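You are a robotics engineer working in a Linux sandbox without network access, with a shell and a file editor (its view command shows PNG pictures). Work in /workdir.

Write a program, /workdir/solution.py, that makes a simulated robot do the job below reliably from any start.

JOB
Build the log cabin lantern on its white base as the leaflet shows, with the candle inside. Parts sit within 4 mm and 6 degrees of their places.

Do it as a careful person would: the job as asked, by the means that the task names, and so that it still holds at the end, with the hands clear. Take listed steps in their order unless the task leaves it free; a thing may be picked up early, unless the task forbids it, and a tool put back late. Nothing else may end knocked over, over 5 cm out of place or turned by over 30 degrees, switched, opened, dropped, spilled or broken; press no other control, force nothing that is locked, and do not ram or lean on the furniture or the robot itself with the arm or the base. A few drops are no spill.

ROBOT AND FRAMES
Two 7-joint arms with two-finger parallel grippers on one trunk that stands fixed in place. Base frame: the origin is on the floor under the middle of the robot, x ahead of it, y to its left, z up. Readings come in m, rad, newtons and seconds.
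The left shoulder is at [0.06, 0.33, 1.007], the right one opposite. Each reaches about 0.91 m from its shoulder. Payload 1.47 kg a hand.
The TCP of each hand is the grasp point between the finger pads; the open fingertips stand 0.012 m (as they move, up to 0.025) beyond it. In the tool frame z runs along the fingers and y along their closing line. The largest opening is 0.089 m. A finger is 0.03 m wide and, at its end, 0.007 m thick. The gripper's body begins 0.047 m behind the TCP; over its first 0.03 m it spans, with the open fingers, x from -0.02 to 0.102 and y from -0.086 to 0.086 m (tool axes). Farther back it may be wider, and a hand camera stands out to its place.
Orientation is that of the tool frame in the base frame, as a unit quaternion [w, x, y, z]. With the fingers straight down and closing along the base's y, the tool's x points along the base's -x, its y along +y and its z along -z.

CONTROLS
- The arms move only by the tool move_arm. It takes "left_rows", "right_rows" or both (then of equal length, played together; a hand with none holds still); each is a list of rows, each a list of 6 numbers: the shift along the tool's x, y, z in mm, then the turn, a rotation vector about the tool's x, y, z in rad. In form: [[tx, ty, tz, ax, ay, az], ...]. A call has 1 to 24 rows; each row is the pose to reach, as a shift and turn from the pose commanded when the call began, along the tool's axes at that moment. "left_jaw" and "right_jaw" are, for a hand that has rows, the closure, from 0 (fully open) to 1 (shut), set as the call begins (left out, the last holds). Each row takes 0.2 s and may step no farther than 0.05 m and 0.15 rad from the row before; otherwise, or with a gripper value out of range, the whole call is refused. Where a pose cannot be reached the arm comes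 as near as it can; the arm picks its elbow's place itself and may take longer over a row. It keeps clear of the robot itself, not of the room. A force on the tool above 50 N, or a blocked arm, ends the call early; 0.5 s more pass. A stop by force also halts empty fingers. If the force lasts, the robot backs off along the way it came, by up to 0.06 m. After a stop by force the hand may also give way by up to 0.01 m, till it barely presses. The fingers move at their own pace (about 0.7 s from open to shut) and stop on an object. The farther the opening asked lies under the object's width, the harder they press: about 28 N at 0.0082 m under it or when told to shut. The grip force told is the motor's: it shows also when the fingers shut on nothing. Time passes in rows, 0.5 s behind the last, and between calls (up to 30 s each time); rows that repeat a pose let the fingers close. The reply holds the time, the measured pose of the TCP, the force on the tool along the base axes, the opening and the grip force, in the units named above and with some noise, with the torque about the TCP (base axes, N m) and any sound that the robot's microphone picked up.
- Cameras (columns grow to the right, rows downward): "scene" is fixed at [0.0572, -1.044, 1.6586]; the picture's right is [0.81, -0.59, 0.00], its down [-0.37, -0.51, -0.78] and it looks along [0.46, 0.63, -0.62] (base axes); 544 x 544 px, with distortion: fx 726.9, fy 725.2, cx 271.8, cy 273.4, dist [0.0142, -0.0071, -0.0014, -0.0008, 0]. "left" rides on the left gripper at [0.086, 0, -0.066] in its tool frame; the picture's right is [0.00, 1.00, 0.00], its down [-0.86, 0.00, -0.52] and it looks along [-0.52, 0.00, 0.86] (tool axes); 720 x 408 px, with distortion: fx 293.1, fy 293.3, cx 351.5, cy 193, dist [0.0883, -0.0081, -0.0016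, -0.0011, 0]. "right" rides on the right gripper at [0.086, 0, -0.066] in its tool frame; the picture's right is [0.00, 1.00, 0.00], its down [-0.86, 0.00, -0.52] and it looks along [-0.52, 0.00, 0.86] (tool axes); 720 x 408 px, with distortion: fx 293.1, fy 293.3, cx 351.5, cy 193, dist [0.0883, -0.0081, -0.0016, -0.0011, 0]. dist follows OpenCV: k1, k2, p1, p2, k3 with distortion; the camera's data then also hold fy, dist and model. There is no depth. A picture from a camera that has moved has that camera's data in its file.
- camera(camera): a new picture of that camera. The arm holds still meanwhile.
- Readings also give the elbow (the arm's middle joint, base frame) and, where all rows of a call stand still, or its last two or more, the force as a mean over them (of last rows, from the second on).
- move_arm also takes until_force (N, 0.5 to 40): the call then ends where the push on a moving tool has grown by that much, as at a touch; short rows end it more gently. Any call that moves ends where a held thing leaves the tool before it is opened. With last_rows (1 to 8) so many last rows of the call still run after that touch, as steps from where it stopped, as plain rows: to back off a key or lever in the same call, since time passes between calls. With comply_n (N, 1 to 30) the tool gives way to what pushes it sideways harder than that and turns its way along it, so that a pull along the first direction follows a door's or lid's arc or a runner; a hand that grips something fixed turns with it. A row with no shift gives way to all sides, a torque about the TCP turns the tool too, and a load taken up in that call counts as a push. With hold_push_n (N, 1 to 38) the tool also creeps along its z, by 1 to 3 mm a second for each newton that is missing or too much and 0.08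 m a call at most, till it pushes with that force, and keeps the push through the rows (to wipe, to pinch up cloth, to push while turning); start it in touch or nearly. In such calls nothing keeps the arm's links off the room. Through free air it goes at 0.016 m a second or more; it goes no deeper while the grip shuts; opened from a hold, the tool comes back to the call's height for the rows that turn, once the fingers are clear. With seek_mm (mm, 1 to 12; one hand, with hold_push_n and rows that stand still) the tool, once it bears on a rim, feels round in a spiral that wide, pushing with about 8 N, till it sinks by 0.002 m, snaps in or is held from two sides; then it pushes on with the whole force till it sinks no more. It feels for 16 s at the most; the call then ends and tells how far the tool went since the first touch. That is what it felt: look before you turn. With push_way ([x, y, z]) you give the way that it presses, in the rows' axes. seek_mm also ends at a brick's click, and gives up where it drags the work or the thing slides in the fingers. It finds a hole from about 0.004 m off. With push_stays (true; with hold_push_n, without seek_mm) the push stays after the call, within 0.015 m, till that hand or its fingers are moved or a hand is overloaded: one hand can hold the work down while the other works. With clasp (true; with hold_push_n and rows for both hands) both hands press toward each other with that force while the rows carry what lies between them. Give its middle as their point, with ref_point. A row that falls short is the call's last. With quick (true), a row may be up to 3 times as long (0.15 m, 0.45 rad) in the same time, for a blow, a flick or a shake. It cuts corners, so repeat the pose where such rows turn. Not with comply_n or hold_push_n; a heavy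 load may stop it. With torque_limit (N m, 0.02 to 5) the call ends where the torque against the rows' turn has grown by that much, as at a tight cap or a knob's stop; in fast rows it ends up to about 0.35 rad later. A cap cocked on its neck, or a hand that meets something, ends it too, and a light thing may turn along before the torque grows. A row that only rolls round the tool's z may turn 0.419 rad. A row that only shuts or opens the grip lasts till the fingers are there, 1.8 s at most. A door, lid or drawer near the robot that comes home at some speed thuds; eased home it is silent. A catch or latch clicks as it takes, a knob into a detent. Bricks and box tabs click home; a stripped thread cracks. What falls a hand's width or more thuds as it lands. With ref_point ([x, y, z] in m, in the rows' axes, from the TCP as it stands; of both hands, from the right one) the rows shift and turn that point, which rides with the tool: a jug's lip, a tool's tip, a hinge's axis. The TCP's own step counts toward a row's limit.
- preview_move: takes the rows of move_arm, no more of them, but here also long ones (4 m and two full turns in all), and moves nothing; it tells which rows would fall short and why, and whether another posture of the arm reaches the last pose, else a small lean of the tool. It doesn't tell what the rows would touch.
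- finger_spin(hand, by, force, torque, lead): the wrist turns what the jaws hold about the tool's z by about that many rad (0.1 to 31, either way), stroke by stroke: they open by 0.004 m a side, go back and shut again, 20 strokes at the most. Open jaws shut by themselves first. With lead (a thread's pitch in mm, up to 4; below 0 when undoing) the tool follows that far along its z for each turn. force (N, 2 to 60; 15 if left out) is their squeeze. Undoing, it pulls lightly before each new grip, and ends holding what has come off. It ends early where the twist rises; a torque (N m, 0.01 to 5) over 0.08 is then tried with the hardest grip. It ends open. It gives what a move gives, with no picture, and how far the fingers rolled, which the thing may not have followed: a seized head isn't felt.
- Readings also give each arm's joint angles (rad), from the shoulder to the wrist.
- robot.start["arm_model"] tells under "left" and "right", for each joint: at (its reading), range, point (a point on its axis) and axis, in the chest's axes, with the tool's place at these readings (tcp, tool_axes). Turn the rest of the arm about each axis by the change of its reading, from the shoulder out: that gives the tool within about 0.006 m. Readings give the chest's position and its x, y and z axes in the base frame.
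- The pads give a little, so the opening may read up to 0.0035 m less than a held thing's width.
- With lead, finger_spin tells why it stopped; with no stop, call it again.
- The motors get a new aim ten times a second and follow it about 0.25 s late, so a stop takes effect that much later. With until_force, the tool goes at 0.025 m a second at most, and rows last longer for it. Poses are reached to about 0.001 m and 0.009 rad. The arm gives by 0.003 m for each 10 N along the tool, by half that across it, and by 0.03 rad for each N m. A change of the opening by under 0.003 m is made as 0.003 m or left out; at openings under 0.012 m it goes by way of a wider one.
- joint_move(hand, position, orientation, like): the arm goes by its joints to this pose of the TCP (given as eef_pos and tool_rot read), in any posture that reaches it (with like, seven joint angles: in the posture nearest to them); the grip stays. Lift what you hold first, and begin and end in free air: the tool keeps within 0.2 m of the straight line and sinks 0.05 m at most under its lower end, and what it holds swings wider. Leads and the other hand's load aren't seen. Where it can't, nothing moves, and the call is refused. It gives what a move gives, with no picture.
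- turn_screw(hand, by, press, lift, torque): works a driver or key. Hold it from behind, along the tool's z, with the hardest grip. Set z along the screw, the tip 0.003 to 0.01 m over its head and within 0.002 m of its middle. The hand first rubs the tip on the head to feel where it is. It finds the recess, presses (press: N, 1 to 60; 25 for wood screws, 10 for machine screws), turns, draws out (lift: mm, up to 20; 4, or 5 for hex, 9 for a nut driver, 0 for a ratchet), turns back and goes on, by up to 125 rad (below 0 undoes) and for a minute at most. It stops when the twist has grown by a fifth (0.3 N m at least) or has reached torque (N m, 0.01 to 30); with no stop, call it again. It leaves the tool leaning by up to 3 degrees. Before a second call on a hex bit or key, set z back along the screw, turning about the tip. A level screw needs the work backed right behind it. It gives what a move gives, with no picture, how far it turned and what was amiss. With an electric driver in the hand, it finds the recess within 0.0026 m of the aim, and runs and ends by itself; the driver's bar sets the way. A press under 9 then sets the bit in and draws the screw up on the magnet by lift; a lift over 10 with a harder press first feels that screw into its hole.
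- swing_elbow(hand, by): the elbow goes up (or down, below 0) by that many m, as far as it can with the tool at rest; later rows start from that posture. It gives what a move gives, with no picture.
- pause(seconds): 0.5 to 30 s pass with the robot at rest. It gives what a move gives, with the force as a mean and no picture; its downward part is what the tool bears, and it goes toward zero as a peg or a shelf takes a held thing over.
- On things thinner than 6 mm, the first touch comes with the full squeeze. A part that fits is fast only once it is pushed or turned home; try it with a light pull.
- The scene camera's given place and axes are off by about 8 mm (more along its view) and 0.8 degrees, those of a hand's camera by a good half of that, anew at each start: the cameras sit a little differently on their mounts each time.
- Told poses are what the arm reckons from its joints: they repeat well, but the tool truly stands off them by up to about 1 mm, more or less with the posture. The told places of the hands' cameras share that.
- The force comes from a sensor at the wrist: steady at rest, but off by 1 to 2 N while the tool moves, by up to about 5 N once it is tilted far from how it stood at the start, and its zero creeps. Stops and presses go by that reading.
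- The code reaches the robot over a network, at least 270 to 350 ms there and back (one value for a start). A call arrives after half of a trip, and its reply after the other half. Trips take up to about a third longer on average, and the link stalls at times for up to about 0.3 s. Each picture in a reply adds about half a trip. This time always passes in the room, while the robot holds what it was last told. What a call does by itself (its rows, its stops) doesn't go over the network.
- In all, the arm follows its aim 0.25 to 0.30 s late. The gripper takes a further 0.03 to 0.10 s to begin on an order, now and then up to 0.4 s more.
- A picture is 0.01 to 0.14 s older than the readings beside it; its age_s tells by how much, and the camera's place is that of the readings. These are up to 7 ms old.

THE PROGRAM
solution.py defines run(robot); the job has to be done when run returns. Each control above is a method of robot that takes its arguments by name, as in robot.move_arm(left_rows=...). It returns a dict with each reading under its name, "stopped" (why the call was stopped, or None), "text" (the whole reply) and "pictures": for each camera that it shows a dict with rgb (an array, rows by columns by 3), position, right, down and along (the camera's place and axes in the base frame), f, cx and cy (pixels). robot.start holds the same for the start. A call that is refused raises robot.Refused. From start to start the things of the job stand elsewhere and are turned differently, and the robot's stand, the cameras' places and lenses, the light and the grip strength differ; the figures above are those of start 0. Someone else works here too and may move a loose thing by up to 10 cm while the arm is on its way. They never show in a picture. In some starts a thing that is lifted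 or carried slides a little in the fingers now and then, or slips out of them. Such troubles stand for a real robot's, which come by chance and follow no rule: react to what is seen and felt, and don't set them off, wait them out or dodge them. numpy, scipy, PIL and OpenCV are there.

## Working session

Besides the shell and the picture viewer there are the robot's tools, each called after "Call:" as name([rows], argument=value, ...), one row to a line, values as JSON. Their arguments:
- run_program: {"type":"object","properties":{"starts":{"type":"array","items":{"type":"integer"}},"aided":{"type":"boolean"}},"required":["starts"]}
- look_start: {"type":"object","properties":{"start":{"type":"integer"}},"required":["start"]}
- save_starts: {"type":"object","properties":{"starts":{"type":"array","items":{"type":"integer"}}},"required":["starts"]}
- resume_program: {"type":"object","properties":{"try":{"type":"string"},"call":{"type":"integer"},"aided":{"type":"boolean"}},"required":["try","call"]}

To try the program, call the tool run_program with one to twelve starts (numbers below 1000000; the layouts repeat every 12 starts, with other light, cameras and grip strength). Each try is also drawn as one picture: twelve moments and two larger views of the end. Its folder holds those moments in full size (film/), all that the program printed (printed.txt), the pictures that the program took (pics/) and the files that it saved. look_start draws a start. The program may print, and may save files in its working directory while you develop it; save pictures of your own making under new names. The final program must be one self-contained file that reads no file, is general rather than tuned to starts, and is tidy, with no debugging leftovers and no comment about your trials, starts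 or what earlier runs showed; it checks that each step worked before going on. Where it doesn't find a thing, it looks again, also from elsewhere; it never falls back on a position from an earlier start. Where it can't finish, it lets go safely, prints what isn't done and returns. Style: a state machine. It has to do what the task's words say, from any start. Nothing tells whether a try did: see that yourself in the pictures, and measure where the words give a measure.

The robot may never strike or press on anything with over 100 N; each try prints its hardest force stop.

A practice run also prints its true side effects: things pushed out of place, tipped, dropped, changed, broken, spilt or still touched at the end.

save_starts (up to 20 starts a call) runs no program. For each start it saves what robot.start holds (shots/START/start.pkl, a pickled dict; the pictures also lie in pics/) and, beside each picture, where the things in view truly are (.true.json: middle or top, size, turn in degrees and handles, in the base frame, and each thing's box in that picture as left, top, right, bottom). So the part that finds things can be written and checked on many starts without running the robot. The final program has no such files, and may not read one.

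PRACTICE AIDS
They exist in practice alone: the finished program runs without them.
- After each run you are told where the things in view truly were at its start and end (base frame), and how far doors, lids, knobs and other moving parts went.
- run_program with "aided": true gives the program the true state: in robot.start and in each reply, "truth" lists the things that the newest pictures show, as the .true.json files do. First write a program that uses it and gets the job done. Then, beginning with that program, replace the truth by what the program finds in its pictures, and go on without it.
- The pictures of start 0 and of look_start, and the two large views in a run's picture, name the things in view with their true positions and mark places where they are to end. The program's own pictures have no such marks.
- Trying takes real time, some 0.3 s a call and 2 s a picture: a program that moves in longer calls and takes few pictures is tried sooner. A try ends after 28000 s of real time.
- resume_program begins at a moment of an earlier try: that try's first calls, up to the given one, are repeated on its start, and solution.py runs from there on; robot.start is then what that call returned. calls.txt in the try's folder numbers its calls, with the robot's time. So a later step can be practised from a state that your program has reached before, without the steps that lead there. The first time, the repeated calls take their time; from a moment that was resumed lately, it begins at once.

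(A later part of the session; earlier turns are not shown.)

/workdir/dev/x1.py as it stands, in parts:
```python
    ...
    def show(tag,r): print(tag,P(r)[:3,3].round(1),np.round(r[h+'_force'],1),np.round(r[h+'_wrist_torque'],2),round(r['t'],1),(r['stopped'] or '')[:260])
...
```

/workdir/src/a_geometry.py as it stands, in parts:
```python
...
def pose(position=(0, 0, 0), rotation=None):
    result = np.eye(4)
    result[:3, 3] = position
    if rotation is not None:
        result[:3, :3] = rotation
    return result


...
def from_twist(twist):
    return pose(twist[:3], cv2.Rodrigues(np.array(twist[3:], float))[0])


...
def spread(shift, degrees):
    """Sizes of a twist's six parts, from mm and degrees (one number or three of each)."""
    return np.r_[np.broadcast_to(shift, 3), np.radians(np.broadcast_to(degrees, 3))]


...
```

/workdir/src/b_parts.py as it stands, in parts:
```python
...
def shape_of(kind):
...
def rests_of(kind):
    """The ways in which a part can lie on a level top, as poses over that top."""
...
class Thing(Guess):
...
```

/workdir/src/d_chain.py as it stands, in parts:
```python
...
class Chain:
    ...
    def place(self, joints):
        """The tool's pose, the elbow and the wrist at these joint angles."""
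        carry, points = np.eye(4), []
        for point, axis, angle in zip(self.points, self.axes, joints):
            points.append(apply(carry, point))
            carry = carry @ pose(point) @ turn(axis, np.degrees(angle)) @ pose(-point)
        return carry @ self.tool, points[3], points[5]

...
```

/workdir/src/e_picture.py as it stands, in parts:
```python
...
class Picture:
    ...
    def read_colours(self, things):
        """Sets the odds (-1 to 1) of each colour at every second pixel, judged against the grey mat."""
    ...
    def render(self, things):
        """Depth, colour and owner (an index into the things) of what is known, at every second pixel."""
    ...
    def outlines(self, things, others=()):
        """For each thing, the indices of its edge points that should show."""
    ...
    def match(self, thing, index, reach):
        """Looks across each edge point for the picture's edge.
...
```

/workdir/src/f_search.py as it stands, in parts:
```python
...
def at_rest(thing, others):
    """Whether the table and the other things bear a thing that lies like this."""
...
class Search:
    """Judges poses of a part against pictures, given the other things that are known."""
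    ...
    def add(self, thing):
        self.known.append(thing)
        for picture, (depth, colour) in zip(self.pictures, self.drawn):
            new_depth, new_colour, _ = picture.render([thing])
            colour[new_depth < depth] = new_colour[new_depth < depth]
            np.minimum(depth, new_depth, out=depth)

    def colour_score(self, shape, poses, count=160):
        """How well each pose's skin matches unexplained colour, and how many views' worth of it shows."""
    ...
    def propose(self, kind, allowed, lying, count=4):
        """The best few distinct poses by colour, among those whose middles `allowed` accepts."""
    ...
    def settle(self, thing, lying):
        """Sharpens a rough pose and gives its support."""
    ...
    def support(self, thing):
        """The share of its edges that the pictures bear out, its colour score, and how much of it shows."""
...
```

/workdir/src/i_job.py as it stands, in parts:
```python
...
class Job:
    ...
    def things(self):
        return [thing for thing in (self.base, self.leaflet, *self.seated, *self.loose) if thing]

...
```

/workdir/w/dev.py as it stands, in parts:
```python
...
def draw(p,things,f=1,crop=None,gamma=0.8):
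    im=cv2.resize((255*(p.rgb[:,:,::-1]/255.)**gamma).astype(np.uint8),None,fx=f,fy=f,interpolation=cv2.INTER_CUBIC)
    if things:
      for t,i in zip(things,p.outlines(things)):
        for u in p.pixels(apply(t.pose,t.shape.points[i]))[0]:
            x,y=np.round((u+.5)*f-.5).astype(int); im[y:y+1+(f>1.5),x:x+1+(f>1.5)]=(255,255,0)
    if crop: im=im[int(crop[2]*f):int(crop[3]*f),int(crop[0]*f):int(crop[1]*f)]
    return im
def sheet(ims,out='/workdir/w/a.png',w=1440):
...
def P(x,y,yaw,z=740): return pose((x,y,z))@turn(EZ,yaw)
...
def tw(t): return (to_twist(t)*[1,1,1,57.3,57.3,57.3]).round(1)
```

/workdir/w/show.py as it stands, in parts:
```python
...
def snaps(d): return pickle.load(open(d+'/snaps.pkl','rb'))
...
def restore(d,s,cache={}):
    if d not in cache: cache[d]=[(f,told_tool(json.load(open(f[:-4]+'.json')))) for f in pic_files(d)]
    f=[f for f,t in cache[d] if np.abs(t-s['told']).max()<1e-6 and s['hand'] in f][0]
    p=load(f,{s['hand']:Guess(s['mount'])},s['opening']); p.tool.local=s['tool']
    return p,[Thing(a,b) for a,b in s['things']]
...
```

```bash
cd /workdir && sed -n 301,520p src/i_job.py; cat dev/hooks.py; cat w/sum.py w/s.sh w/show.py w/ed.py w/dev.py
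```

```text
                return self.choose
        place, strays = self.place_of(self.seat), self.strays(empty)
        parts = strays[-1:] or [part for part in self.loose if part.kind == self.seat.kind]
        planners = [Planner(self.arms, part, self.besides(part), self.mat, self.failed) for part in parts]
        wanted = parts[0].kind == self.seat.kind and len(strays) < 2
        plans = [planner.direct(planner.part.pose, place) for planner in planners if wanted]
        self.final = any(plans)
        if wanted and not any(plans):
            spare = [self.place_of(seat) for seat in empty if seat is not self.seat and seat.kind == "board"]
            plans = [planner.staged(place, spare) for planner in planners]
        if strays and not any(plans):
            plans = [planner.aside() for planner in planners]
        if not any(plans):
            raise Stuck(f"no way was found to move a {parts[0].kind}")
        self.plan = min(filter(None, plans), key=lambda plan: plan.cost)
        return self.approach

    def strays(self, empty):
        """The loose parts that lie on the base or the cabin, the highest last.

        Parts that have lost what bore them count among these.
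        """
        for seat in self.seats:
            if seat.part and not all(under.part for under in seat.on):
                self.unseat(seat.part)
        outline = apply(self.base.pose, np.array([(-145, -85, 0), (145, -85, 0), (145, 85, 0), (-145, 85, 0)]))
        found = [part for part in self.loose
                 if within(apply(part.pose, part.shape.cloud), outline[:, :2], 5).any()]
        return sorted(found, key=lambda part: part.middle[2])

    def approach(self):
        """Brings the hand near the part, and sees whether that still lies where it was."""
        plan, arm, part = self.plan, self.plan.arm, self.plan.part
        self.park(self.other(arm))
        if arm.opening > plan.width + PLAY + 3:
            arm.set_opening(plan.width + PLAY)
        if not self.travel(arm, plan.pick.empty_joints):
            self.failed.append(plan)
            self.park(arm)
            return self.choose
        if arm.opening < plan.width + PLAY - 3:
            arm.set_opening(plan.width + PLAY)
        planned = plan.pick.tool @ inverse(plan.hold)
        self.post_watcher(planned)
        if self.observe(self.watcher, part, spread((3, 3, 0), (0, 0, 2))).absent and part in self.loose:
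            self.lose(part)
        distance, angle = apart(planned, part.pose)
        return self.choose if self.lost or distance > 4 or angle > 4 else self.grasp

    def grasp(self):
        """Takes the part, and checks by the opening that it is between the fingers."""
        plan, arm, part = self.plan, self.plan.arm, self.plan.part
        self.park(self.other(arm))
        tool = part.pose @ plan.hold
        above = tool @ inverse(plan.pick.tool) @ plan.pick.empty
        arm.follow([above] + line_of(above, tool, 3.5), plan.width + PLAY, until_force=8)
        if apart(arm.tool.pose, tool)[0] < 3:
            arm.set_opening(0)
            if abs(arm.opening + 0.4 - plan.width) < 2.5:
                miss = to_twist(inverse(arm.tool.pose) @ tool) * [1, 0, 1, 0, 1, 0]
                arm.grip.local = pose((0, 0, fingertip(plan.width) - 8))
                part.put(arm.tool.pose @ from_twist(miss) @ inverse(plan.hold))
                part.ride(arm.grip)
                self.held = part
                return self.carry
            arm.set_opening(plan.width + PLAY)
        arm.go(above, 10)
        self.failed.append(plan)
        self.lose(part)
        return self.search

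    def holding(self):
        return self.plan.arm.opening > 0.5 * self.plan.width

    def carry(self):
        plan, arm = self.plan, self.plan.arm
        arm.go(shifted(arm.tool.pose, LIFT * EZ), 8)
        arrived = self.holding() and self.travel(arm, plan.drop.loaded_joints)
        if not self.holding():
            return self.dropped
        if not arrived:
            return self.put_back
        self.post_watcher(plan.goal)
        return self.line_up

    def dropped(self):
        self.lose(self.held)
        return self.search

    def goal(self):
        """The tool's pose at which the held part, as it lies in the fingers, is at its goal."""
        place = self.place_of(self.seat) if self.final else self.plan.goal
        in_hand = inverse(self.plan.arm.tool.pose) @ self.held.pose
        return nearest_twin(self.held.kind, place, self.held.pose) @ inverse(in_hand)

    def line_up(self):
        """Sees how the part lies in the fingers, and brings it right over its goal."""
        arm = self.plan.arm
        for _ in range(5):
            self.observe_held()
            over = shifted(self.goal(), HOVER * EZ)
            distance, angle = apart(arm.tool.pose, over)
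            if distance < 1.8 and angle < 0.8:
                return self.lower
            above = shifted(over, max(arm.tool.pose[2, 3] - over[2, 3], 0) * EZ)
            arm.follow(line_of(arm.tool.pose, above, 8) + line_of(above, over, 4), until_force=8)
            if not self.holding():
                return self.dropped
        return self.put_back

    def descend(self, tool):
        """Lowers the held part toward the tool's pose till it bears. Gives how far above it that is."""
        arm = self.plan.arm
        top = shifted(tool, max(arm.tool.pose[2, 3] - tool[2, 3], 0) * EZ)
        arm.follow([top] + line_of(top, shifted(tool, -3.5 * EZ), 1.5), until_force=5)
        return arm.tool.pose[2, 3] - tool[2, 3]

    def rub(self, tool, way, size):
        """Slides the held part to and fro under a light push, so that it drops in where it had caught."""
        arm = self.plan.arm
        pressed = shifted(tool, (arm.tool.pose[2, 3] - tool[2, 3] - 1.3) * EZ)
        arm.follow([shifted(pressed, size * np.sin(angle) * way) for angle in np.linspace(0, 2 * np.pi, 13)])
        return self.descend(tool)

    def lower(self):
        """Lowers the part till it bears, and works it in where it has caught on a rim."""
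        arm, part, tool = self.plan.arm, self.held, self.goal()
        height = self.descend(tool)
        along, across = part.pose[:3, :2].T
        for way, size in ((across, 1.8), (along, 2.0), (across, 2.8), (along, 2.8)):
            if self.holding() and self.final and (height > 3.5 or (height > 1.6 and size <= 2)):
                height = self.rub(tool, way, size)
        if not self.holding():
            return self.dropped
        if height > 3.5:
            arm.go(shifted(tool, LIFT * EZ), 6)
            self.tries[self.seat] += 1
            return self.line_up if self.tries[self.seat] % 4 else self.put_back
        if self.final and part.kind == "ridge":
            self.rub(tool, along, 2.6)
        return self.centre if self.final and part.kind not in ("board", *ROUND) else self.release

    def centre(self):
        """The joints of the cabin have play: draws the seated part, and the stack with it, to the middle of that."""
        arm, part = self.plan.arm, self.held
        off = (apply(self.base.pose @ self.seat.local, part.shape.middle) - part.middle) * [1, 1, 0]
        if np.linalg.norm(off) > 1.1:
            arm.go(shifted(arm.tool.pose, off), 0.7, until_force=8)
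        return self.release

    def put_back(self):
        """Takes the held part back to where it came from."""
        plan, arm = self.plan, self.plan.arm
        self.failed.append(plan)
        self.park(self.other(arm))
        if not self.travel(arm, plan.pick.loaded_joints):
            if not self.holding():
                return self.dropped
            raise Stuck(f"the {self.held.kind} cannot be taken back")
        plan.goal, plan.drop, self.final = plan.pick.tool @ inverse(plan.hold), plan.pick, False
        self.post_watcher(plan.goal)
        self.observe_held()
        arm.go(shifted(self.goal(), -3 * EZ), 2, until_force=5)
        return self.release

    def release(self):
        """Lets go, backs off, and sees whether the part lies as it should."""
        plan, arm, part = self.plan, self.plan.arm, self.held
        place = nearest_twin(part.kind, self.place_of(self.seat) if self.final else plan.goal, part.pose)
        aside = apply(inverse(place), part.middle) - part.shape.middle
        arm.set_opening(plan.width + PLAY)
        self.held = None
        part.ride(None)
        part.put(place @ pose(aside * [1, 1, 0]))
        arm.go(shifted(arm.tool.pose, plan.drop.empty[:3, 3] - plan.drop.tool[:3, 3]), 8)
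        if self.final:
            self.seat_part(self.seat, part)
        support = self.observe(self.watcher, part, spread(2, 2))
        part.nominal = part.local if self.final else None
        if part not in self.lost and (support.absent or not sits(part, place, 1.5)):
            self.lose(part)
        return self.choose

    def inspect(self):
        """Looks at the cabin from two sides, and takes back as loose what does not sit right."""
        fresh = [part for part in self.seated if part not in self.inspected]
        pictures = self.look_at_cabin(self.plan.arm)
        self.sharpen(pictures, (7, 5, 4, 3, 2, 1.5), fresh)
        for seat in [seat for seat in self.seats if seat.part]:
            part = seat.part
            if Search(pictures, self.besides(part)).support(part).absent:
                self.lose(part)
            elif part in fresh and not sits(part, self.place_of(seat)):
                self.unseat(part)
            else:
                part.anchor()
        self.inspected = self.seated
        return self.choose

    def finish(self):
        for arm in self.arms:
            self.park(arm)

    def let_go(self):
        """Sets down what is held, and takes the hands away."""
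        try:
            if self.held:
                arm = self.plan.arm
                arm.go(shifted(arm.tool.pose, (TABLE - self.held.middle[2]) * EZ), 3, until_force=5)
                arm.set_opening(self.plan.width + PLAY)
                self.held.ride(None)
                self.held = None
                arm.go(shifted(arm.tool.pose, LIFT * EZ), 8)
            self.finish()
        except (Stuck, self.robot.Refused) as trouble:
            print("The hands could not be parked:", trouble)


def run(robot):
    Job(robot).run()


# ---- development hooks ----
import pickle as _pk, time as _tm, traceback as _tb
np.set_printoptions(precision=1, suppress=True, linewidth=200, legacy='1.25')
_LOG = open('log.txt', 'w'); _STATE = {'t': 0, 'n': 0}; _SNAP = []
def _log(*a): print('%4d %3d' % (_STATE['t'], _STATE['n']), *a, file=_LOG, flush=True)
def _tw(t): return to_twist(t) * [1, 1, 1, 57.3, 57.3, 57.3]
class _Robot:
    def __init__(s, r): s.r = r; s.start = r.start; s.Refused = r.Refused
    def __getattr__(s, name):
        def call(**kw):
            try: rep = getattr(s.r, name)(**kw)
            except s.r.Refused as e: _log('   REFUSED', name, str(e)[:200]); raise
            _STATE['n'] += 1; _STATE['t'] = rep.get('t', _STATE['t'])
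            if name != 'camera':
                h = kw.get('hand') or ('left' if 'left_rows' in kw else 'right')
                odd = [l for l in rep['text'].split('\n') if any(w in l for w in ('reach', 'sound', 'Sound', 'short', 'thud', 'heard'))]
                _log('   ', name[:4], h[0], len(kw.get(h + '_rows', [])), 1000 * np.array(rep[h + '_eef_pos']), 'F', np.array(rep[h + '_force']), 'w%.1f' % (1000 * rep[h + '_grip_width']), (rep['stopped'] or '')[:90], *[o[:150] for o in odd])
            return rep
        return call
def _wrap_state(name):
    f = getattr(Job, name)
    def g(self):
        t0 = _tm.process_time(); _log(name.upper()); pre = [(s_, s_.part) for s_ in self.seats if s_.part]; was = list(self.inspected); nxt = f(self)
        if name == 'choose' and nxt is not None and nxt.__name__ == 'approach':
            p = self.plan
            _log('  plan', p.part.kind, p.part.pose[:3, 3], 'final' if self.final else 'STAGE', p.goal[:3, 3], p.arm.name, 'z', np.round(10 * p.pick.tool[:3, 2]), np.round(10 * p.drop.tool[:3, 2]), 'w', p.width, 'at', p.hold[:3, 3], 'cost %.1f cpu %.1f' % (p.cost, _tm.process_time() - t0))
        if name == 'survey': _log('  survey', len(self.loose), [t.kind for t in self.lost], self.leaflet and self.leaflet.pose[:2, 3], [_tw(a.mount.local) for a in self.arms], 'cpu %.1f' % (_tm.process_time() - t0))
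        if name == 'release' and self.seat.part: _log('  seated', self.seat.kind, _tw(inverse(nearest_twin(self.seat.kind, self.seat.local, self.seat.part.local)) @ self.seat.part.local))
        if name == 'inspect':
            for s_, p_ in pre:
                o = _tw(inverse(nearest_twin(p_.kind, self.place_of(s_), p_.pose)) @ p_.pose); u = Search(_STATE['pics'], self.besides(p_)).support(p_)
                if p_ not in was or s_.part is None or u.worth < 0.7 and u.seen > .2: _log('  insp', 'ok ' if s_.part else 'BAD', p_.kind, o, 'e%.2f c%.2f s%.2f' % (u.edges, u.colour, u.seen), 'abs %.1f' % np.linalg.norm(p_.middle - apply(self.base.pose @ s_.local, p_.shape.middle)))
            _snap(self, _STATE['pics'])
        if name == 'choose': _pk.dump(_state(self), open('state_%03d.pkl' % _STATE['n'], 'wb'))
        return nxt
    g.__name__ = name; setattr(Job, name, g)
def _state(j):
    return dict(base=j.base.pose, leaflet=j.leaflet and j.leaflet.pose, mat=j.mat, loose=[(t.kind, t.pose) for t in j.loose], lost=[(t.kind, t.pose) for t in j.lost],
                seats=[s.part and s.part.local for s in j.seats], mounts=[a.mount.local for a in j.arms], joints=[a.joints for a in j.arms], tools=[a.tool.pose for a in j.arms], openings=[a.opening for a in j.arms])
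for _n in [n for n in 'survey search choose approach grasp carry dropped line_up lower put_back release finish inspect centre'.split() if hasattr(Job, n)]: _wrap_state(_n)
_look = Arm.look
def _look2(self, other):
    p = _look(self, other); p.n = _STATE['n']; p.hand = self.name; p.opening = self.opening; return p
Arm.look = _look2
_sharpen = Job.sharpen
def _snap(self, pictures):
    for p in pictures: _SNAP.append(dict(n=p.n, hand=p.hand, told=p.tool.carrier.pose, tool=p.tool.local, mount=p.mount.local, opening=p.opening, things=[(t.kind, t.pose) for t in self.things], held=self.held and self.things.index(self.held)))
    _pk.dump(_SNAP, open('snaps.pkl', 'wb'))
_observe = Job.observe
def _observe2(self, arm, part, *a, **k):
    before = inverse(arm.tool.pose) @ part.pose if part is self.held else part.pose; lost = list(self.lost); pics = []
    look = arm.look; arm.look = lambda o: (pics.append(look(o)), pics[-1])[1]
    s = _observe(self, arm, part, *a, **k); del arm.look
    after = inverse(arm.tool.pose) @ part.pose if part is self.held else part.pose
    _log('  see', part.kind, 'e%.2f c%.2f s%.2f' % (s.edges, s.colour, s.seen), 'moved', _tw(inverse(before) @ after), 'slack', arm.tool.pose[:3, 3] - arm.tool.carrier.pose[:3, 3], *['LOST ' + t.kind for t in self.lost if t not in lost])
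    _snap(self, pics); return s
Job.observe = _observe2
_gather = Job.gather
def _gather2(self, pictures, lying, *a):
    n = len(self.loose); _gather(self, pictures, lying, *a)
    _log('  gather', lying, [(t.kind, t.pose[:3, 3], round(t.pose[2, 2], 2)) for t in self.loose[n:]] if len(self.loose) - n < 4 else len(self.loose) - n); _snap(self, pictures)
Job.gather = _gather2
_lf = Job.look_from
def _lf2(self, arm, views):
    _STATE['pics'] = _lf(self, arm, views)
    if len(_STATE['pics']) < len(views): _log('  VIEWS', len(_STATE['pics']), 'of', len(views))
    return _STATE['pics']
Job.look_from = _lf2
_ds = Job.descend
def _ds2(self, tool):
    h = _ds(self, tool); _log('  height %.1f' % h); return h
Job.descend = _ds2
_route = Router.route
def _route2(self, a, b):
    t0 = _tm.process_time(); r = _route(self, a, b)
    if r is None or _tm.process_time() - t0 > 2: _log('  route', r and len(r), 'gaps %.1f %.1f cpu %.1f' % (self.gap(a), self.gap(b), _tm.process_time() - t0), a, b)
    return r
Router.route = _route2
def run(robot):
    job = Job(_Robot(robot))
    try: job.run()
    except Exception: _log(_tb.format_exc()); print(_tb.format_exc()[-600:])
import sys,glob,re,os
import numpy as np
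for d in sorted(sum([glob.glob('/workdir/runs/'+a+'*') for a in sys.argv[1:] if a[0]!='-'],[])):
    if not os.path.exists(d+'/log.txt'): continue
    L=open(d+'/log.txt').read().split('\n'); print('==',os.path.basename(d),L[-2][:9],open(d+'/printed.txt').read().strip().replace('\n',' | ')[-200:])
    worst=0; wi=0; H=[]; low=0; plan=''; said=''; g=0
    for l in L:
        b=l[8:].strip(); out=None
        if b.startswith('plan'): plan=l; 
        if b.startswith('see'):
            e=float(re.search(r' e([\d.]+)',b)[1]); m=np.array(re.search(r'moved \[(.*?)\]',b)[1].split(),float)
            if e<0.45 or np.abs(m[:3]).max()>3 or np.abs(m[3:]).max()>3 or 'LOST' in b: out=re.sub(r'slack \[.*?\]','',l)
        elif b.startswith('seated'):
            m=np.array(re.search(r'\[(.*?)\]',b)[1].split(),float); worst=max(worst,np.linalg.norm(m[:3]))
            if np.linalg.norm(m[:3])>2.2: out=l
        elif b in('SEARCH','DROPPED','PUT_BACK') or b.startswith(('route None','REFUSED')) or (b.startswith('survey') and '[]' not in b): out=l[:120]
        elif b.startswith('gather') and '[]' not in b and g: out=l.replace('array','')
        elif b.startswith(('move','join')):
            if re.search('hud|eard|ound',b) or (re.search('stopped',b) and state not in('LOWER','PUT_BACK')) or re.search('reach|short',b): out=l[:60]+l[60:][-110:]
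        if b.startswith('height'): H.append(b[7:])
        if b.startswith('insp'):
            a=float(b.split()[-1]); wi=max(wi,a)
            if 'BAD' in b or a>2.8 or '-i' in sys.argv: out=l
        if b.startswith(('VIEWS','Trace')): out=l
        if b.startswith('survey'): g=1
        if b.isupper() and ' ' not in b:
            if H and (len(H)>1+('ridge' in plan and 'final' in plan) or abs(float(H[-1]))>2): print('      heights',*H,l[:9],plan[16:26])
            H=[]; state=b
        if out:
            if plan!=said and '-q' not in sys.argv: print(' ',re.sub(' +',' ',plan)[:140]); said=plan
            print('   ',re.sub(' +',' ',out)[:190])
    print('   worst seat %.1f inspected %.1f'%(worst,wi))
#!/bin/bash
awk -v a=$2 -v b=$3 '$2>=a && $2<=b' /workdir/runs/$1/log.txt | sed 's/stopped in row [0-9]* ([a-z]* hand):/STOP/; s/slack.*\]//; s/  */ /g' | cut -c1-${4:-120}
exec(open('/workdir/w/dev.py').read())
def snaps(d): return pickle.load(open(d+'/snaps.pkl','rb'))
def pic_files(d):
    return [f for f in sorted(glob.glob(d+'/pics/*.png'),key=lambda f:int(os.path.basename(f).split('_')[0])) if not os.path.basename(f).startswith('000')]
def restore(d,s,cache={}):
    if d not in cache: cache[d]=[(f,told_tool(json.load(open(f[:-4]+'.json')))) for f in pic_files(d)]
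    f=[f for f,t in cache[d] if np.abs(t-s['told']).max()<1e-6 and s['hand'] in f][0]
    p=load(f,{s['hand']:Guess(s['mount'])},s['opening']); p.tool.local=s['tool']
    return p,[Thing(a,b) for a,b in s['things']]
if __name__=='__main__':
    d=glob.glob('/workdir/runs/'+sys.argv[1]+'*')[0]; S={s['n']:s for s in snaps(d)}; ims=[]
    ns=[int(a) for a in sys.argv[2:] if a[0]!='-']
    for n in ns:
        p,T=restore(d,S[n]); im=draw(p,[] if '-r' in sys.argv else T,2 if '-2' in sys.argv else 1); cv2.putText(im,str(n),(5,22),0,.7,(0,255,255),2); ims.append(im)
    sheet(ims)
def rep(f,old,new,cnt=1):
    f='/workdir/src/'+f if '/' not in f else f
    s=open(f).read(); assert s.count(old)>=1,('missing',old[:60]); assert cnt!=1 or s.count(old)==1,('multi',old[:60]); open(f,'w').write(s.replace(old,new))
def cut(f,a,b,new):
    f='/workdir/src/'+f if '/' not in f else f
    s=open(f).read(); i=s.index(a); j=s.index(b,i+1) if b else len(s); open(f,'w').write(s[:i]+new+s[j:])
import json,glob,os,pickle,time,re,sys
for f in sorted(glob.glob('/workdir/src/*.py')): exec(compile(open(f).read(),f,'exec'))
np.set_printoptions(precision=2,suppress=True,linewidth=170,legacy='1.25')
def load(f,mounts,opening=88.8):
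    f=f.replace('.png','')
    d=json.load(open(f+'.json')); d['rgb']=cv2.imread(f+'.png')[:,:,::-1].copy()
    t=Guess(carrier=Guess(told_tool(d)),nominal=np.eye(4))
    p=Picture(d,t,mounts['left' if 'left' in f else 'right'],[(t,hand_solids(round(opening))[:6])]); p.name=f; p.rgb=d['rgb']
    return p
def draw(p,things,f=1,crop=None,gamma=0.8):
    im=cv2.resize((255*(p.rgb[:,:,::-1]/255.)**gamma).astype(np.uint8),None,fx=f,fy=f,interpolation=cv2.INTER_CUBIC)
    if things:
      for t,i in zip(things,p.outlines(things)):
        for u in p.pixels(apply(t.pose,t.shape.points[i]))[0]:
            x,y=np.round((u+.5)*f-.5).astype(int); im[y:y+1+(f>1.5),x:x+1+(f>1.5)]=(255,255,0)
    if crop: im=im[int(crop[2]*f):int(crop[3]*f),int(crop[0]*f):int(crop[1]*f)]
    return im
def sheet(ims,out='/workdir/w/a.png',w=1440):
    rows=[[]]
    for im in ims:
        if rows[-1] and sum(r.shape[1] for r in rows[-1])+im.shape[1]>w: rows.append([])
        rows[-1].append(im)
    R=[]
    for row in rows:
        o=np.zeros((max(r.shape[0] for r in row),w,3),np.uint8); x=0
        for r in row: o[:r.shape[0],x:x+r.shape[1]]=r[:,:w]; x+=r.shape[1]
        R.append(o)
    cv2.imwrite(out,np.vstack(R))
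NAMES={'cabin base':'base','battery candle':'candle','long dark log':'dark log','long pale log':'pale log','short log':'short log','gable':'gable','ridge beam':'ridge','roof board':'board'}
def P(x,y,yaw,z=740): return pose((x,y,z))@turn(EZ,yaw)
def truth(k):
    out=[]
    for f in sorted(glob.glob('/workdir/shots/%d/pics/*.true.json'%(k%12))):
        for t in json.load(open(f))['things']:
            if t['name'] not in NAMES: continue
            c=1000*np.array(t['centre'])
            if not any(np.hypot(*(o.pose[:2,3]-c[:2]))<3 for o in out): out.append(Thing(NAMES[t['name']],P(c[0],c[1],t['yaw'])))
    return out
def survey_pics(k):
    M={h:Guess(nominal=np.eye(4)) for h in('left','right')}
    return [load(f,M) for f in sorted(glob.glob('/workdir/runs/010_start%d/pics/*.png'%k)) if 'scene' not in f],M
def tw(t): return (to_twist(t)*[1,1,1,57.3,57.3,57.3]).round(1)
```

```bash
cd /workdir && w/s.sh 017_start5 335 400 160 | head -90; python3 w/show.py 017_start5 349 351 353
```

```text
 713 335 see pale log e0.60 c0.82 s0.76 moved [ 0.4 -0.3 -1.6 0.3 -0.2 0. ] 
 716 336 move l 8 [582.9 325.5 782.1] F [ 1.1 0.2 -0.6] w22.7 
 716 337 see pale log e0.62 c0.83 s0.76 moved [ 0.4 -0.3 -1.6 0.3 -0. 0. ] 
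 716 337 LOWER
 720 338 move l 15 [582.6 324.4 767.7] F [0.9 0. 0.2] w22.7 STOP the force on the tool changed by as much as was asked; the 
 720 338 height 1.5
 720 338 RELEASE
 722 339 move l 1 [581.9 325.3 767.5] F [ 1.1 -0.1 -0.2] w31.5 
 723 340 move l 4 [582.7 324.8 797.1] F [ 1. -0.1 -0.4] w31.5 
 723 341 see pale log e0.85 c0.86 s0.99 moved [ 0.1 -0.7 -0. -0. 0. 0.1] 
 723 341 CHOOSE
 723 341 plan pale log [765.3 -4.4 800.3] STAGE [780. 500. 740.] left z [ 1. -6. -8.] [ 6. -3. -8.] w 22.8 at [-25.6 -1.8 31.8] cost 2.9 cpu 0.1
 723 341 APPROACH
 726 342 join l 0 [758.7 19.5 898. ] F [1.7 0. 0.3] w31.5 
 728 343 join l 0 [759.1 20.7 862.5] F [ 1.9 -0.1 0.1] w31.5 
 728 344 see pale log e0.79 c0.39 s0.87 moved [-0. 0.2 -0.6 -0.6 0.1 -0. ] 
 728 344 GRASP
 732 345 move l 10 [762.2 20.8 829.9] F [ 1.6 -0.2 0.6] w31.5 
 733 346 move l 1 [762.3 21.1 830. ] F [ 1.5 -0.2 0.5] w22.7 
 733 346 CARRY
 735 347 move l 6 [761.5 21.4 870.6] F [ 1.3 -0.1 0.3] w0.0 STOP the held thing left the tool; the commanded pose is now the 
 735 347 DROPPED
 735 347 SEARCH
 740 348 join l 0 [687.6 13.9 943.9] F [ 0. -1.5 -0.1] w0.0 
 744 350 join l 0 [725.5 95.7 936. ] F [ 1.5 -0.5 0. ] w0.0 
 744 351 gather piled []
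 744 351 gather upright []
 744 351 gather fallen []
 744 351 gather upright []
 744 351 gather fallen []
 744 351 gather piled []
 744 351 gather piled []
 750 352 join l 0 [496.4 339.9 954.6] F [-0.2 -1.3 -0.1] w0.0 
 755 354 join l 0 [693.3 460.2 912.1] F [ 2. -0.6 0.6] w0.0 
 759 356 join l 0 [649.8 426.3 952.7] F [-0.2 -1.5 0. ] w0.0 
 762 358 join l 0 [634.9 164.1 911.7] F [ 0.6 -1.3 0.3] w0.0 
 765 360 join l 0 [450.1 449.8 980.5] F [ 0.6 -0.2 0.2] w0.0 
 768 361 join r 0 [ 496.8 -330.3 953.9] F [ 0.7 -1.2 0.4] w31.1 
 773 363 join r 0 [ 693.1 -451.3 912.4] F [ 1.1 -0.6 -0.3] w31.1 
 777 365 join r 0 [ 648.8 -417.1 952.3] F [ 1.1 -1.5 0.8] w31.1 
 779 367 join r 0 [ 635.2 -155.3 911.3] F [ 1.4 -1.3 0.3] w31.1 
 779 368 gather piled []
 779 368 gather upright []
 779 368 gather fallen []
 779 368 gather upright []
 779 368 gather fallen []
 779 368 gather piled []
 779 368 gather piled []
 789 369 join r 0 [ 449.4 -450.4 980.1] F [-0.1 -1.1 -0.7] w31.1 
 791 370 join l 0 [496.2 259.5 954.9] F [-0.5 -1.2 0.2] w0.0 
 796 372 join l 0 [693.3 380.1 912.4] F [ 1.7 -0.4 0.8] w0.0 
 800 374 join l 0 [648.5 346.7 952.1] F [ 0.1 -1.5 0. ] w0.0 
 803 376 join l 0 [635. 84.8 911.7] F [ 0.1 -1.3 0.5] w0.0 
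 806 378 join l 0 [450.2 449.4 980.4] F [ 0.7 -0.1 0. ] w0.0 
 808 379 join r 0 [ 496.8 -410.3 954.2] F [ 0.9 -0.9 0.6] w31.1 
 813 381 join r 0 [ 693.5 -530.8 912.4] F [ 1.2 -1. -0.8] w31.1 
 817 383 join r 0 [ 649.6 -496.7 952.7] F [ 1.6 -1.7 0.4] w31.1 
 819 385 join r 0 [ 635.3 -234.1 912.1] F [ 1.2 -0.8 0.2] w31.1 
 819 386 gather piled []
 819 386 gather upright []
 819 386 gather fallen []
 819 386 gather upright []
 819 386 gather fallen []
 819 386 gather piled []
 819 386 gather piled []
 819 386 FINISH
 830 387 join r 0 [ 449.8 -450.5 980.1] F [ 0. -1.1 0.1] w31.1 
```

View /workdir/w/a.png

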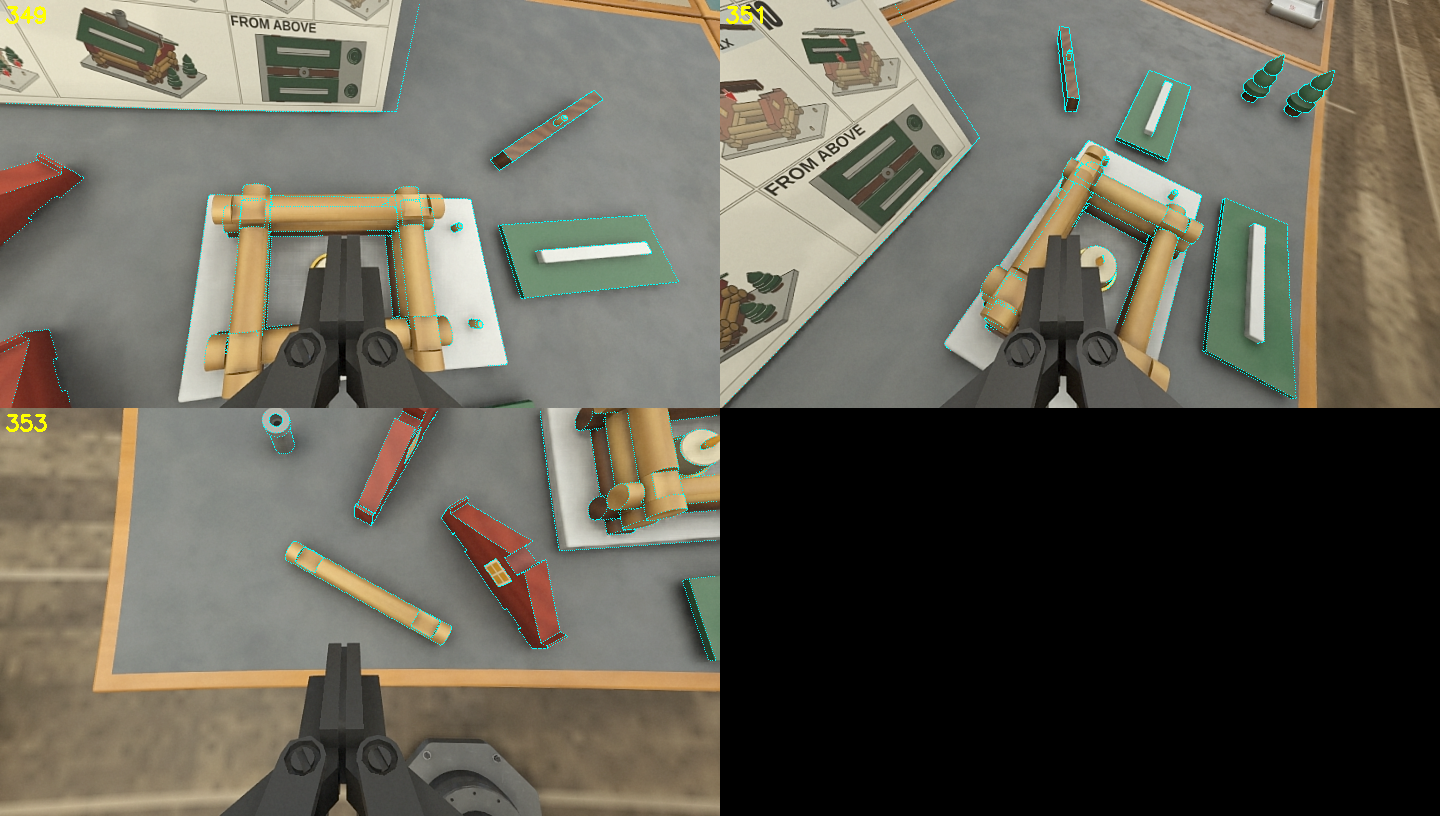

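```bash
cd /workdir && python3 -c "import mujoco" ; python3 -c "import pybullet"; cat > w/h.py <<'EOF'
exec(open('/workdir/w/show.py').read().split("if __name__")[0])
def case(run,ns):
    d=glob.glob('/workdir/runs/'+run+'*')[0]; S={}
    for s in snaps(d): S.setdefault(s['n'],s)
    pics=[]
    for n in ns:
        p,T=restore(d,S[n]); pics.append(p)
    for p in pics: p.read_colours(T)
    return pics,T
def st(s): return 'e%.2f c%.2f s%.2f'%(s.edges,s.colour,s.seen)
EOF
cat > w/t20.py <<'EOF'
exec(open('/workdir/w/h.py').read())
pics,T=case('017_start5',[349,351])
for t in T: print(t.kind,t.pose[:3,3],end='; ')
S=Search(pics,T)
for z in (800,805,810):
  t=Thing('pale log',P(767,-2,-90,z)); s0=S.support(t); s=S.settle(t,'piled'); print('\n',st(s0),st(s),tw(t.pose),at_rest(t,T))
for p in S.propose('pale log',lambda p:p[:,0]>0,'piled'): print(tw(p), S.colour_score(t.shape,p[None]))
sheet([draw(p,T+[t],2,(180,100,540,400)) for p in pics])
EOF
OMP_NUM_THREADS=1 python3 w/t20.py
```

```text
base [716.8  -32.02 740.02]; leaflet [904.48 115.11 740.23]; candle [715.58  -7.13 755.75]; dark log [766.21  -4.22 755.96]; dark log [666.05  -8.84 755.88]; short log [712.73  63.27 767.02]; short log [719.03 -77.07 766.9 ]; pale log [766.    -5.   777.81]; pale log [665.57  -8.7  777.59]; short log [719.88 -77.12 788.74]; ridge [ 918.77 -305.24  739.73]; tree [ 539.62 -498.    739.88]; tree [ 618.11 -484.76  739.81]; board [ 559.59 -104.07  739.2 ]; board [ 749.57 -311.94  739.19]; chimney [760.86 414.79 740.04]; short log [712.25  60.67 789.09]; pale log [580.78 320.28 740.  ]; gable [740.86 278.94 740.01]; gable [600.55 179.36 739.86]; 
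 e0.31 c0.41 s1.84 e0.86 c0.52 s1.87 [767.7  -2.5 804.9  -0.2   0.1 -86.1] True

 e0.31 c0.41 s1.90 e0.84 c0.52 s1.87 [767.8  -2.4 805.    0.4  -0.4 -86.1] True

 e0.25 c0.38 s1.91 e0.84 c0.52 s1.87 [768.1  -2.4 805.    1.   -1.1 -86.1] True
[ 338.3 -374.4  720.   -66.   -55.8   21.9] (array([0.87]), array([1.]))
[ 368.9 -685.6  711.5  -87.2  -73.1   20.2] (array([0.87]), array([1.]))
[ 299.9 -893.2  762.2   65.6   26.7   66.7] (array([0.87]), array([1.]))
[ 359.7 -346.6  740.4  -76.8  -59.2   14.4] (array([0.86]), array([1.]))Traceback (most recent call last):
  File "<string>", line 1, in <module>
    import pybullet
ModuleNotFoundError: No module named 'pybullet'
Traceback (most recent call last):
  File "/workdir/w/t20.py", line 8, in <module>
    sheet([draw(p,T+[t],2,(180,100,540,400)) for p in pics])
    ~~~~~^^^^^^^^^^^^^^^^^^^^^^^^^^^^^^^^^^^^^^^^^^^^^^^^^^^
  File "<string>", line 28, in sheet
cv2.error: OpenCV(4.12.0) /io/opencv/modules/imgcodecs/src/loadsave.cpp:1146: error: (-215:Assertion failed) !_img.empty() in function 'imwrite'
```

View /workdir/w/a.png

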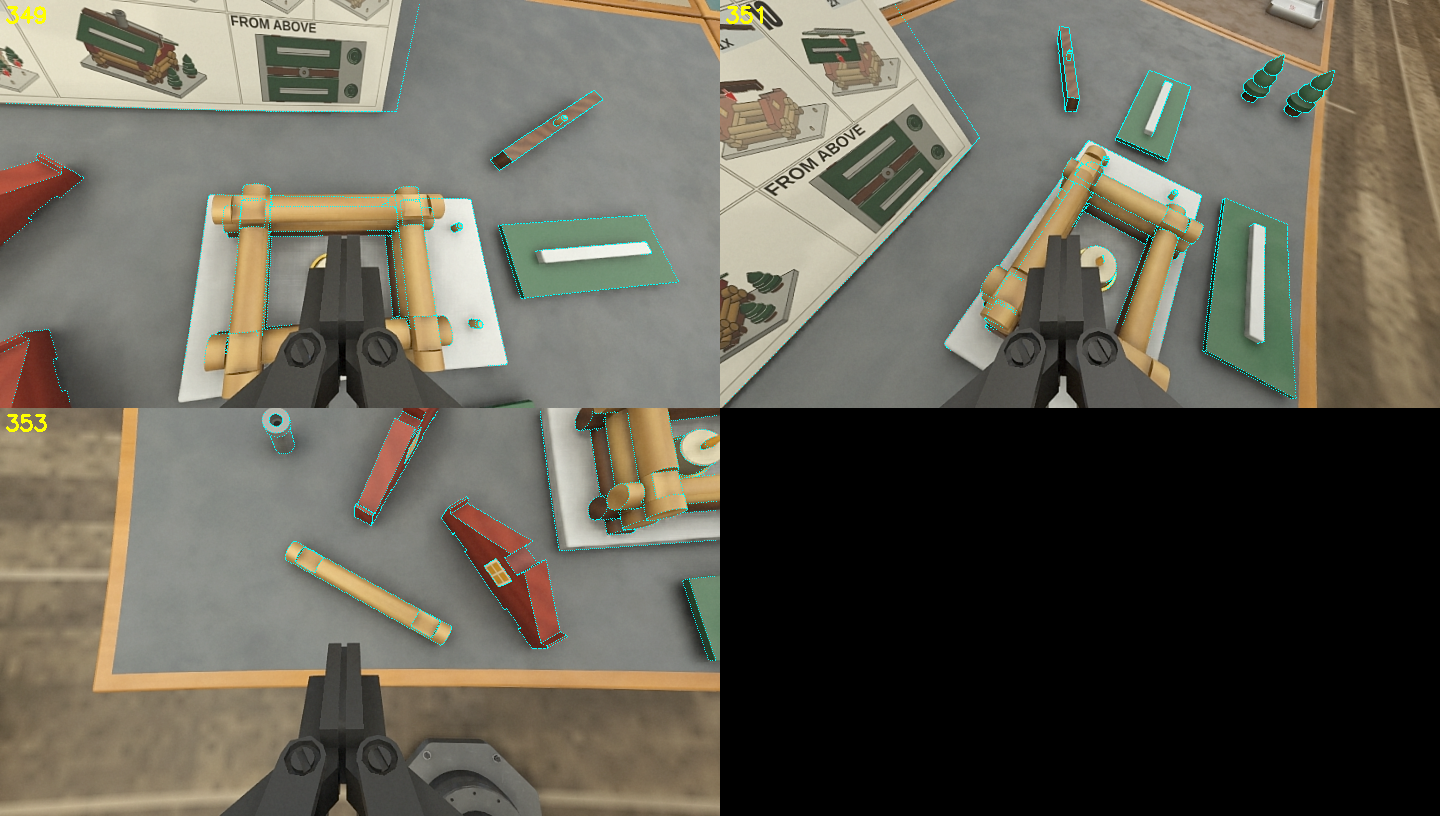

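```bash
cd /workdir && cat > w/t21.py <<'EOF'
import os,sys,time
os.environ['MUJOCO_GL']=sys.argv[1]
import mujoco
print(mujoco.__version__)
m=mujoco.MjModel.from_xml_string('<mujoco><visual><global offwidth="1440" offheight="816"/></visual><worldbody><light pos="0 0 1"/><geom type="box" size=".1 .1 .1"/></worldbody></mujoco>'); d=mujoco.MjData(m); mujoco.mj_forward(m,d)
r=mujoco.Renderer(m,408,720); r.update_scene(d); t=time.time(); im=r.render(); im=r.render(); print(im.mean(),time.time()-t)
EOF
python3 w/t21.py osmesa 2>&1 | tail -2; python3 w/t21.py egl 2>&1 | tail -2; nproc; free -g | head -2
```

```text
                                        ^^^^^^^^^^^^^^^^
AttributeError: 'NoneType' object has no attribute 'glGetError'
                         ^^^^^^^^^^^^^^^^^^^^^^^^^^^^^^
AttributeError: 'NoneType' object has no attribute 'eglQueryString'
2
               total        used        free      shared  buff/cache   available
Mem:               3           0           3           0           0           3
```

```bash
cd /workdir && cat > w/phys.py <<'EOF'
import os; os.environ['MUJOCO_GL']='disable'
exec(open('/workdir/w/h.py').read())
import mujoco
def build(things,fixed=()):
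    assets=[];bodies=[]
    for k in {t.kind for t in things}:
        for i,s in enumerate(shape_of(k).solids): assets.append('<mesh name="%s%d" vertex="%s"/>'%(k,i,' '.join('%.5f'%v for v in (s.corners/1000).ravel())))
    for t in things:
        q=np.roll(Rotation.from_matrix(t.pose[:3,:3]).as_quat(),1)
        g=''.join('<geom type="mesh" mesh="%s%d"/>'%(t.kind,i) for i in range(len(t.shape.solids)))
        bodies.append('<body pos="%f %f %f" quat="%f %f %f %f">%s%s</body>'%(*t.pose[:3,3]/1000,*q,'' if t in fixed else '<freejoint/>',g))
    return mujoco.MjModel.from_xml_string('<mujoco><option timestep="0.001" cone="elliptic"><flag multiccd="enable"/></option><default><geom density="550" condim="6" friction="0.6 0.003 0.0003" solref="0.006 0.8"/></default><asset>%s</asset><worldbody><geom type="plane" size="2 2 .1" pos="0 0 .74"/>%s</worldbody></mujoco>'%(''.join(assets),''.join(bodies)))
def drop(m,place,vel,T=1.5):
    d=mujoco.MjData(m); d.qpos[-7:-4]=place[:3,3]/1000; d.qpos[-4:]=np.roll(Rotation.from_matrix(place[:3,:3]).as_quat(),1); d.qvel[-6:]=vel
    mujoco.mj_step(m,d,int(T*1000))
    return pose(1000*d.qpos[-7:-4],Rotation.from_quat(np.roll(d.qpos[-4:],-1)).as_matrix())
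EOF
cat > w/t22.py <<'EOF'
exec(open('/workdir/w/phys.py').read())
from collections import Counter
rng=np.random.default_rng(0)
for k in ['pale log','gable','ridge','board','tree','chimney','candle']:
    m=build([Thing(k,P(0,0,0))]); C=Counter(); far=[]
    for i in range(60):
        p=drop(m,P(0,0,rng.uniform(0,360),740+rng.uniform(25,140))@from_twist(rng.normal(size=6)*spread(0,5)),np.r_[rng.normal(size=2)*.12,0,rng.normal(size=3)*.7])
        C[tuple(np.round(np.abs(p[2,:2]),1))+(round(p[2,2],1),)]+=1; far.append(np.linalg.norm(p[:2,3]))
    print(k,len(rests_of(k)),C.most_common(7),np.percentile(far,[50,90,100]))
EOF
time OMP_NUM_THREADS=1 python3 w/t22.py
```

```text
pale log 56 [((0.0, 0.0, 1.0), 49), ((0.0, 1.0, 0.1), 3), ((0.0, 0.4, 0.9), 2), ((0.0, 1.0, 0.3), 1), ((0.0, 0.6, -0.8), 1), ((0.0, 0.6, 0.8), 1), ((0.0, 1.0, -0.1), 1)] [18.66 31.35 68.15]
gable 8 [((0.0, 0.0, 1.0), 49), ((0.0, 1.0, -0.0), 11)] [17.07 30.47 47.23]
ridge 14 [((0.0, 0.0, 1.0), 58), ((0.0, 1.0, -0.0), 2)] [16.42 30.52 42.26]
board 6 [((0.0, 0.0, 1.0), 60)] [15.63 36.4  48.81]
tree 34 [((0.0, 0.0, 1.0), 12), ((0.8, 0.6, -0.2), 8), ((1.0, 0.1, -0.2), 8), ((0.9, 0.3, -0.2), 7), ((0.3, 0.9, -0.2), 6), ((0.6, 0.8, -0.2), 5), ((0.5, 0.9, -0.2), 4)] [26.98 51.31 65.16]
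chimney 34 [((0.1, 1.0, 0.1), 12), ((0.0, 0.0, 1.0), 11), ((0.5, 0.9, 0.1), 9), ((0.3, 1.0, 0.1), 7), ((0.8, 0.6, 0.1), 5), ((1.0, 0.3, 0.1), 5), ((0.9, 0.5, 0.1), 4)] [20.45 31.9  50.62]
candle 78 [((0.0, 0.0, 1.0), 60)] [19.18 35.46 48.5 ]
real	0m5.761s
user	0m5.692s
sys	0m0.044s
```

```bash
cd /workdir && grep -h -B3 "route None" runs/01[37]_start*/log.txt | cut -c1-220 | sed 's/  */ /g' | head -20; grep -h "route [0-9]" runs/017_start*/log.txt | cut -c1-60; cat w/t14.py; cat > w/t23.py <<'EOF'
exec(open('/workdir/w/h.py').read())
def share(p,things,T):
    hits,counts=np.zeros(2),np.zeros(2)
    for t,index in zip(things,p.outlines(things,T)):
        if len(index)>5:
            _,_,o,w=p.match(t,index,2); tan=t.shape.tangents[index]@t.pose[:3,:3].T@things[0].pose[:3,:3]
            c=(np.abs(tan[:,0])>0.7).astype(int); ok=np.abs(tan[:,2])<.7
            hits+=np.bincount(c[ok],(np.minimum(2*w,1)*(np.abs(o)<.9))[ok],2); counts+=np.bincount(c[ok],minlength=2)
    return hits/(counts+1e-9),counts
for run in ['017_start6','017_start7']:
    d='/workdir/runs/'+run; out=[]; seen=set()
    for s in snaps(d)[40::3]:
        if s['n'] in seen: continue
        seen.add(s['n']); p,T=restore(d,s)
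        sh,c=share(p,[T[0]],T)
        if c.min()>25: out.append('%d:%.2f,%.2f(%d,%d)'%(s['n'],*sh,*c))
    print(run,*out)
EOF
OMP_NUM_THREADS=1 python3 w/t23.py
```

```text
 806 370 move l 1 [582.8 -64.6 781.7] F [0.3 0.2 4.3] w14.0 
 806 370 CARRY
 808 371 move l 6 [582. -64.6 820. ] F [ 1.3 0.1 -0.7] w14.0 
 808 371 route None gaps 17.2 16.4 cpu 2.2 [-0.1 0.8 0.7 1.6 0.3 0.6 -1.6] [ 0.4 0.5 0. 1.8 1.3 0.4 -2.5]
--
 830 382 move l 1 [586. -37.6 780.2] F [-0.4 -0.2 2.7] w14.0 
 830 382 CARRY
 832 383 move l 6 [586.4 -37.7 819. ] F [ 0.6 0.4 -0.7] w14.0 
 832 383 route None gaps 14.1 16.7 cpu 2.4 [ 0. 0.8 0.7 1.5 -0.4 0.9 -0.9] [-0.3 0.7 0.9 1.8 -1.2 0.6 -0.4]
# offline planning of the whole job on surveyed layouts
exec(open('/workdir/w/dev.py').read())
S=pickle.load(open('w/layouts.pkl','rb'))
class R:
    Refused=KeyError
def job_of(k):
    r=R(); r.start=pickle.load(open('shots/%d/start.pkl'%(k%12),'rb')); j=Job(r)
    bs,j.mat=S[k]; T=[Thing(a,b) for a,b in bs]
    j.base=T[0]; j.leaflet=T[1]; j.loose=T[2:]
    for a in j.arms: a.joints=a.chain.posture(a.park)[0]; a.tool=Guess(a.park)
    return j
if __name__=='__main__':
  for k in map(int,sys.argv[1:]):
    j=job_of(k); print('layout',k%12)
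    while True:
        t0=time.process_time()
        try: st=j.choose()
        except Stuck as e: print('STUCK',e); break
        if st.__name__=="inspect": j.inspected=j.seated; continue
        if st.__name__=="finish": break
        p=j.plan; a=p.arm; t1=time.process_time(); o=j.other(a); o.joints=o.chain.posture(o.park)[0]
        r1=Router(Room(j.things),a).route(a.joints,p.pick.empty_joints)
        a.opening=p.width; a.tool=Guess(p.pick.tool)
        r2=Router(Room(j.besides(p.part)),a,p.part).route(p.pick.loaded_joints,p.drop.loaded_joints)
        print('  %-9s %s %s z'%(p.part.kind,p.part.pose[:2,3].round(),'   ' if j.final else 'STG'),a.name[0],np.round(10*p.pick.tool[:3,2]),np.round(10*p.drop.tool[:3,2]),'w',p.width,p.hold[:3,3].round(),'c%.1f st %.1f %.1f dq%.1f'%(p.cost,p.pick.strain,p.drop.strain,np.abs(p.pick.loaded_joints-p.drop.loaded_joints).max()),r1 and len(r1),r2 and len(r2),'cpu %.1f %.1f'%(t1-t0,time.process_time()-t1),'' if j.final else p.goal[:3,3].round())
        a.joints=p.drop.empty_joints; a.opening=p.width+PLAY
        p.part.put(p.goal)
        if j.final: j.loose.remove(p.part); j.seat.part=p.part; p.part.ride(j.base)
017_start6 44:0.81,0.88(425,348) 57:0.95,0.92(247,286) 79:0.91,0.94(207,246) 87:0.82,0.83(316,180) 100:0.96,0.96(298,329) 109:0.82,0.97(64,84) 122:0.98,0.99(147,219) 132:1.00,0.97(84,32) 143:0.93,0.95(116,213) 154:0.93,0.97(80,115) 166:0.80,0.55(234,223) 176:0.95,0.96(248,248) 189:0.95,0.96(153,232) 198:0.86,0.87(226,156) 211:0.95,0.96(174,180) 221:0.81,0.81(39,39) 233:0.97,0.98(95,123) 252:0.11,0.56(224,268) 261:0.08,0.55(244,187) 263:0.24,0.42(233,279) 268:0.15,0.50(135,88) 275:0.01,0.57(131,153) 281:0.18,0.54(232,288) 270:0.07,0.66(137,68) 277:0.07,0.36(170,191) 266:0.27,0.87(112,108) 272:0.22,0.52(297,247) 279:0.05,0.42(166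,151) 288:0.40,0.57(137,148) 295:0.09,0.40(100,70) 284:0.22,0.81(169,171) 290:0.21,0.44(262,242) 297:0.05,0.34(95,48) 286:0.14,0.50(136,128) 293:0.03,0.50(125,95) 299:0.08,0.50(245,329)
017_start7 111:0.90,0.86(274,194) 124:0.97,0.98(168,168) 145:0.99,0.99(87,109) 165:0.96,0.98(158,197) 175:0.97,0.93(221,263) 186:0.81,0.78(125,209) 197:0.99,1.00(148,62) 212:0.99,0.96(70,110) 221:0.91,0.86(185,134) 232:0.99,0.96(270,208) 253:0.93,0.93(220,231) 276:0.84,0.75(89,57) 289:0.95,1.00(65,151) 303:0.93,0.81(75,147) 336:0.94,0.95(111,103) 383:0.95,0.94(57,78) 419:0.99,0.99(56,69)
```

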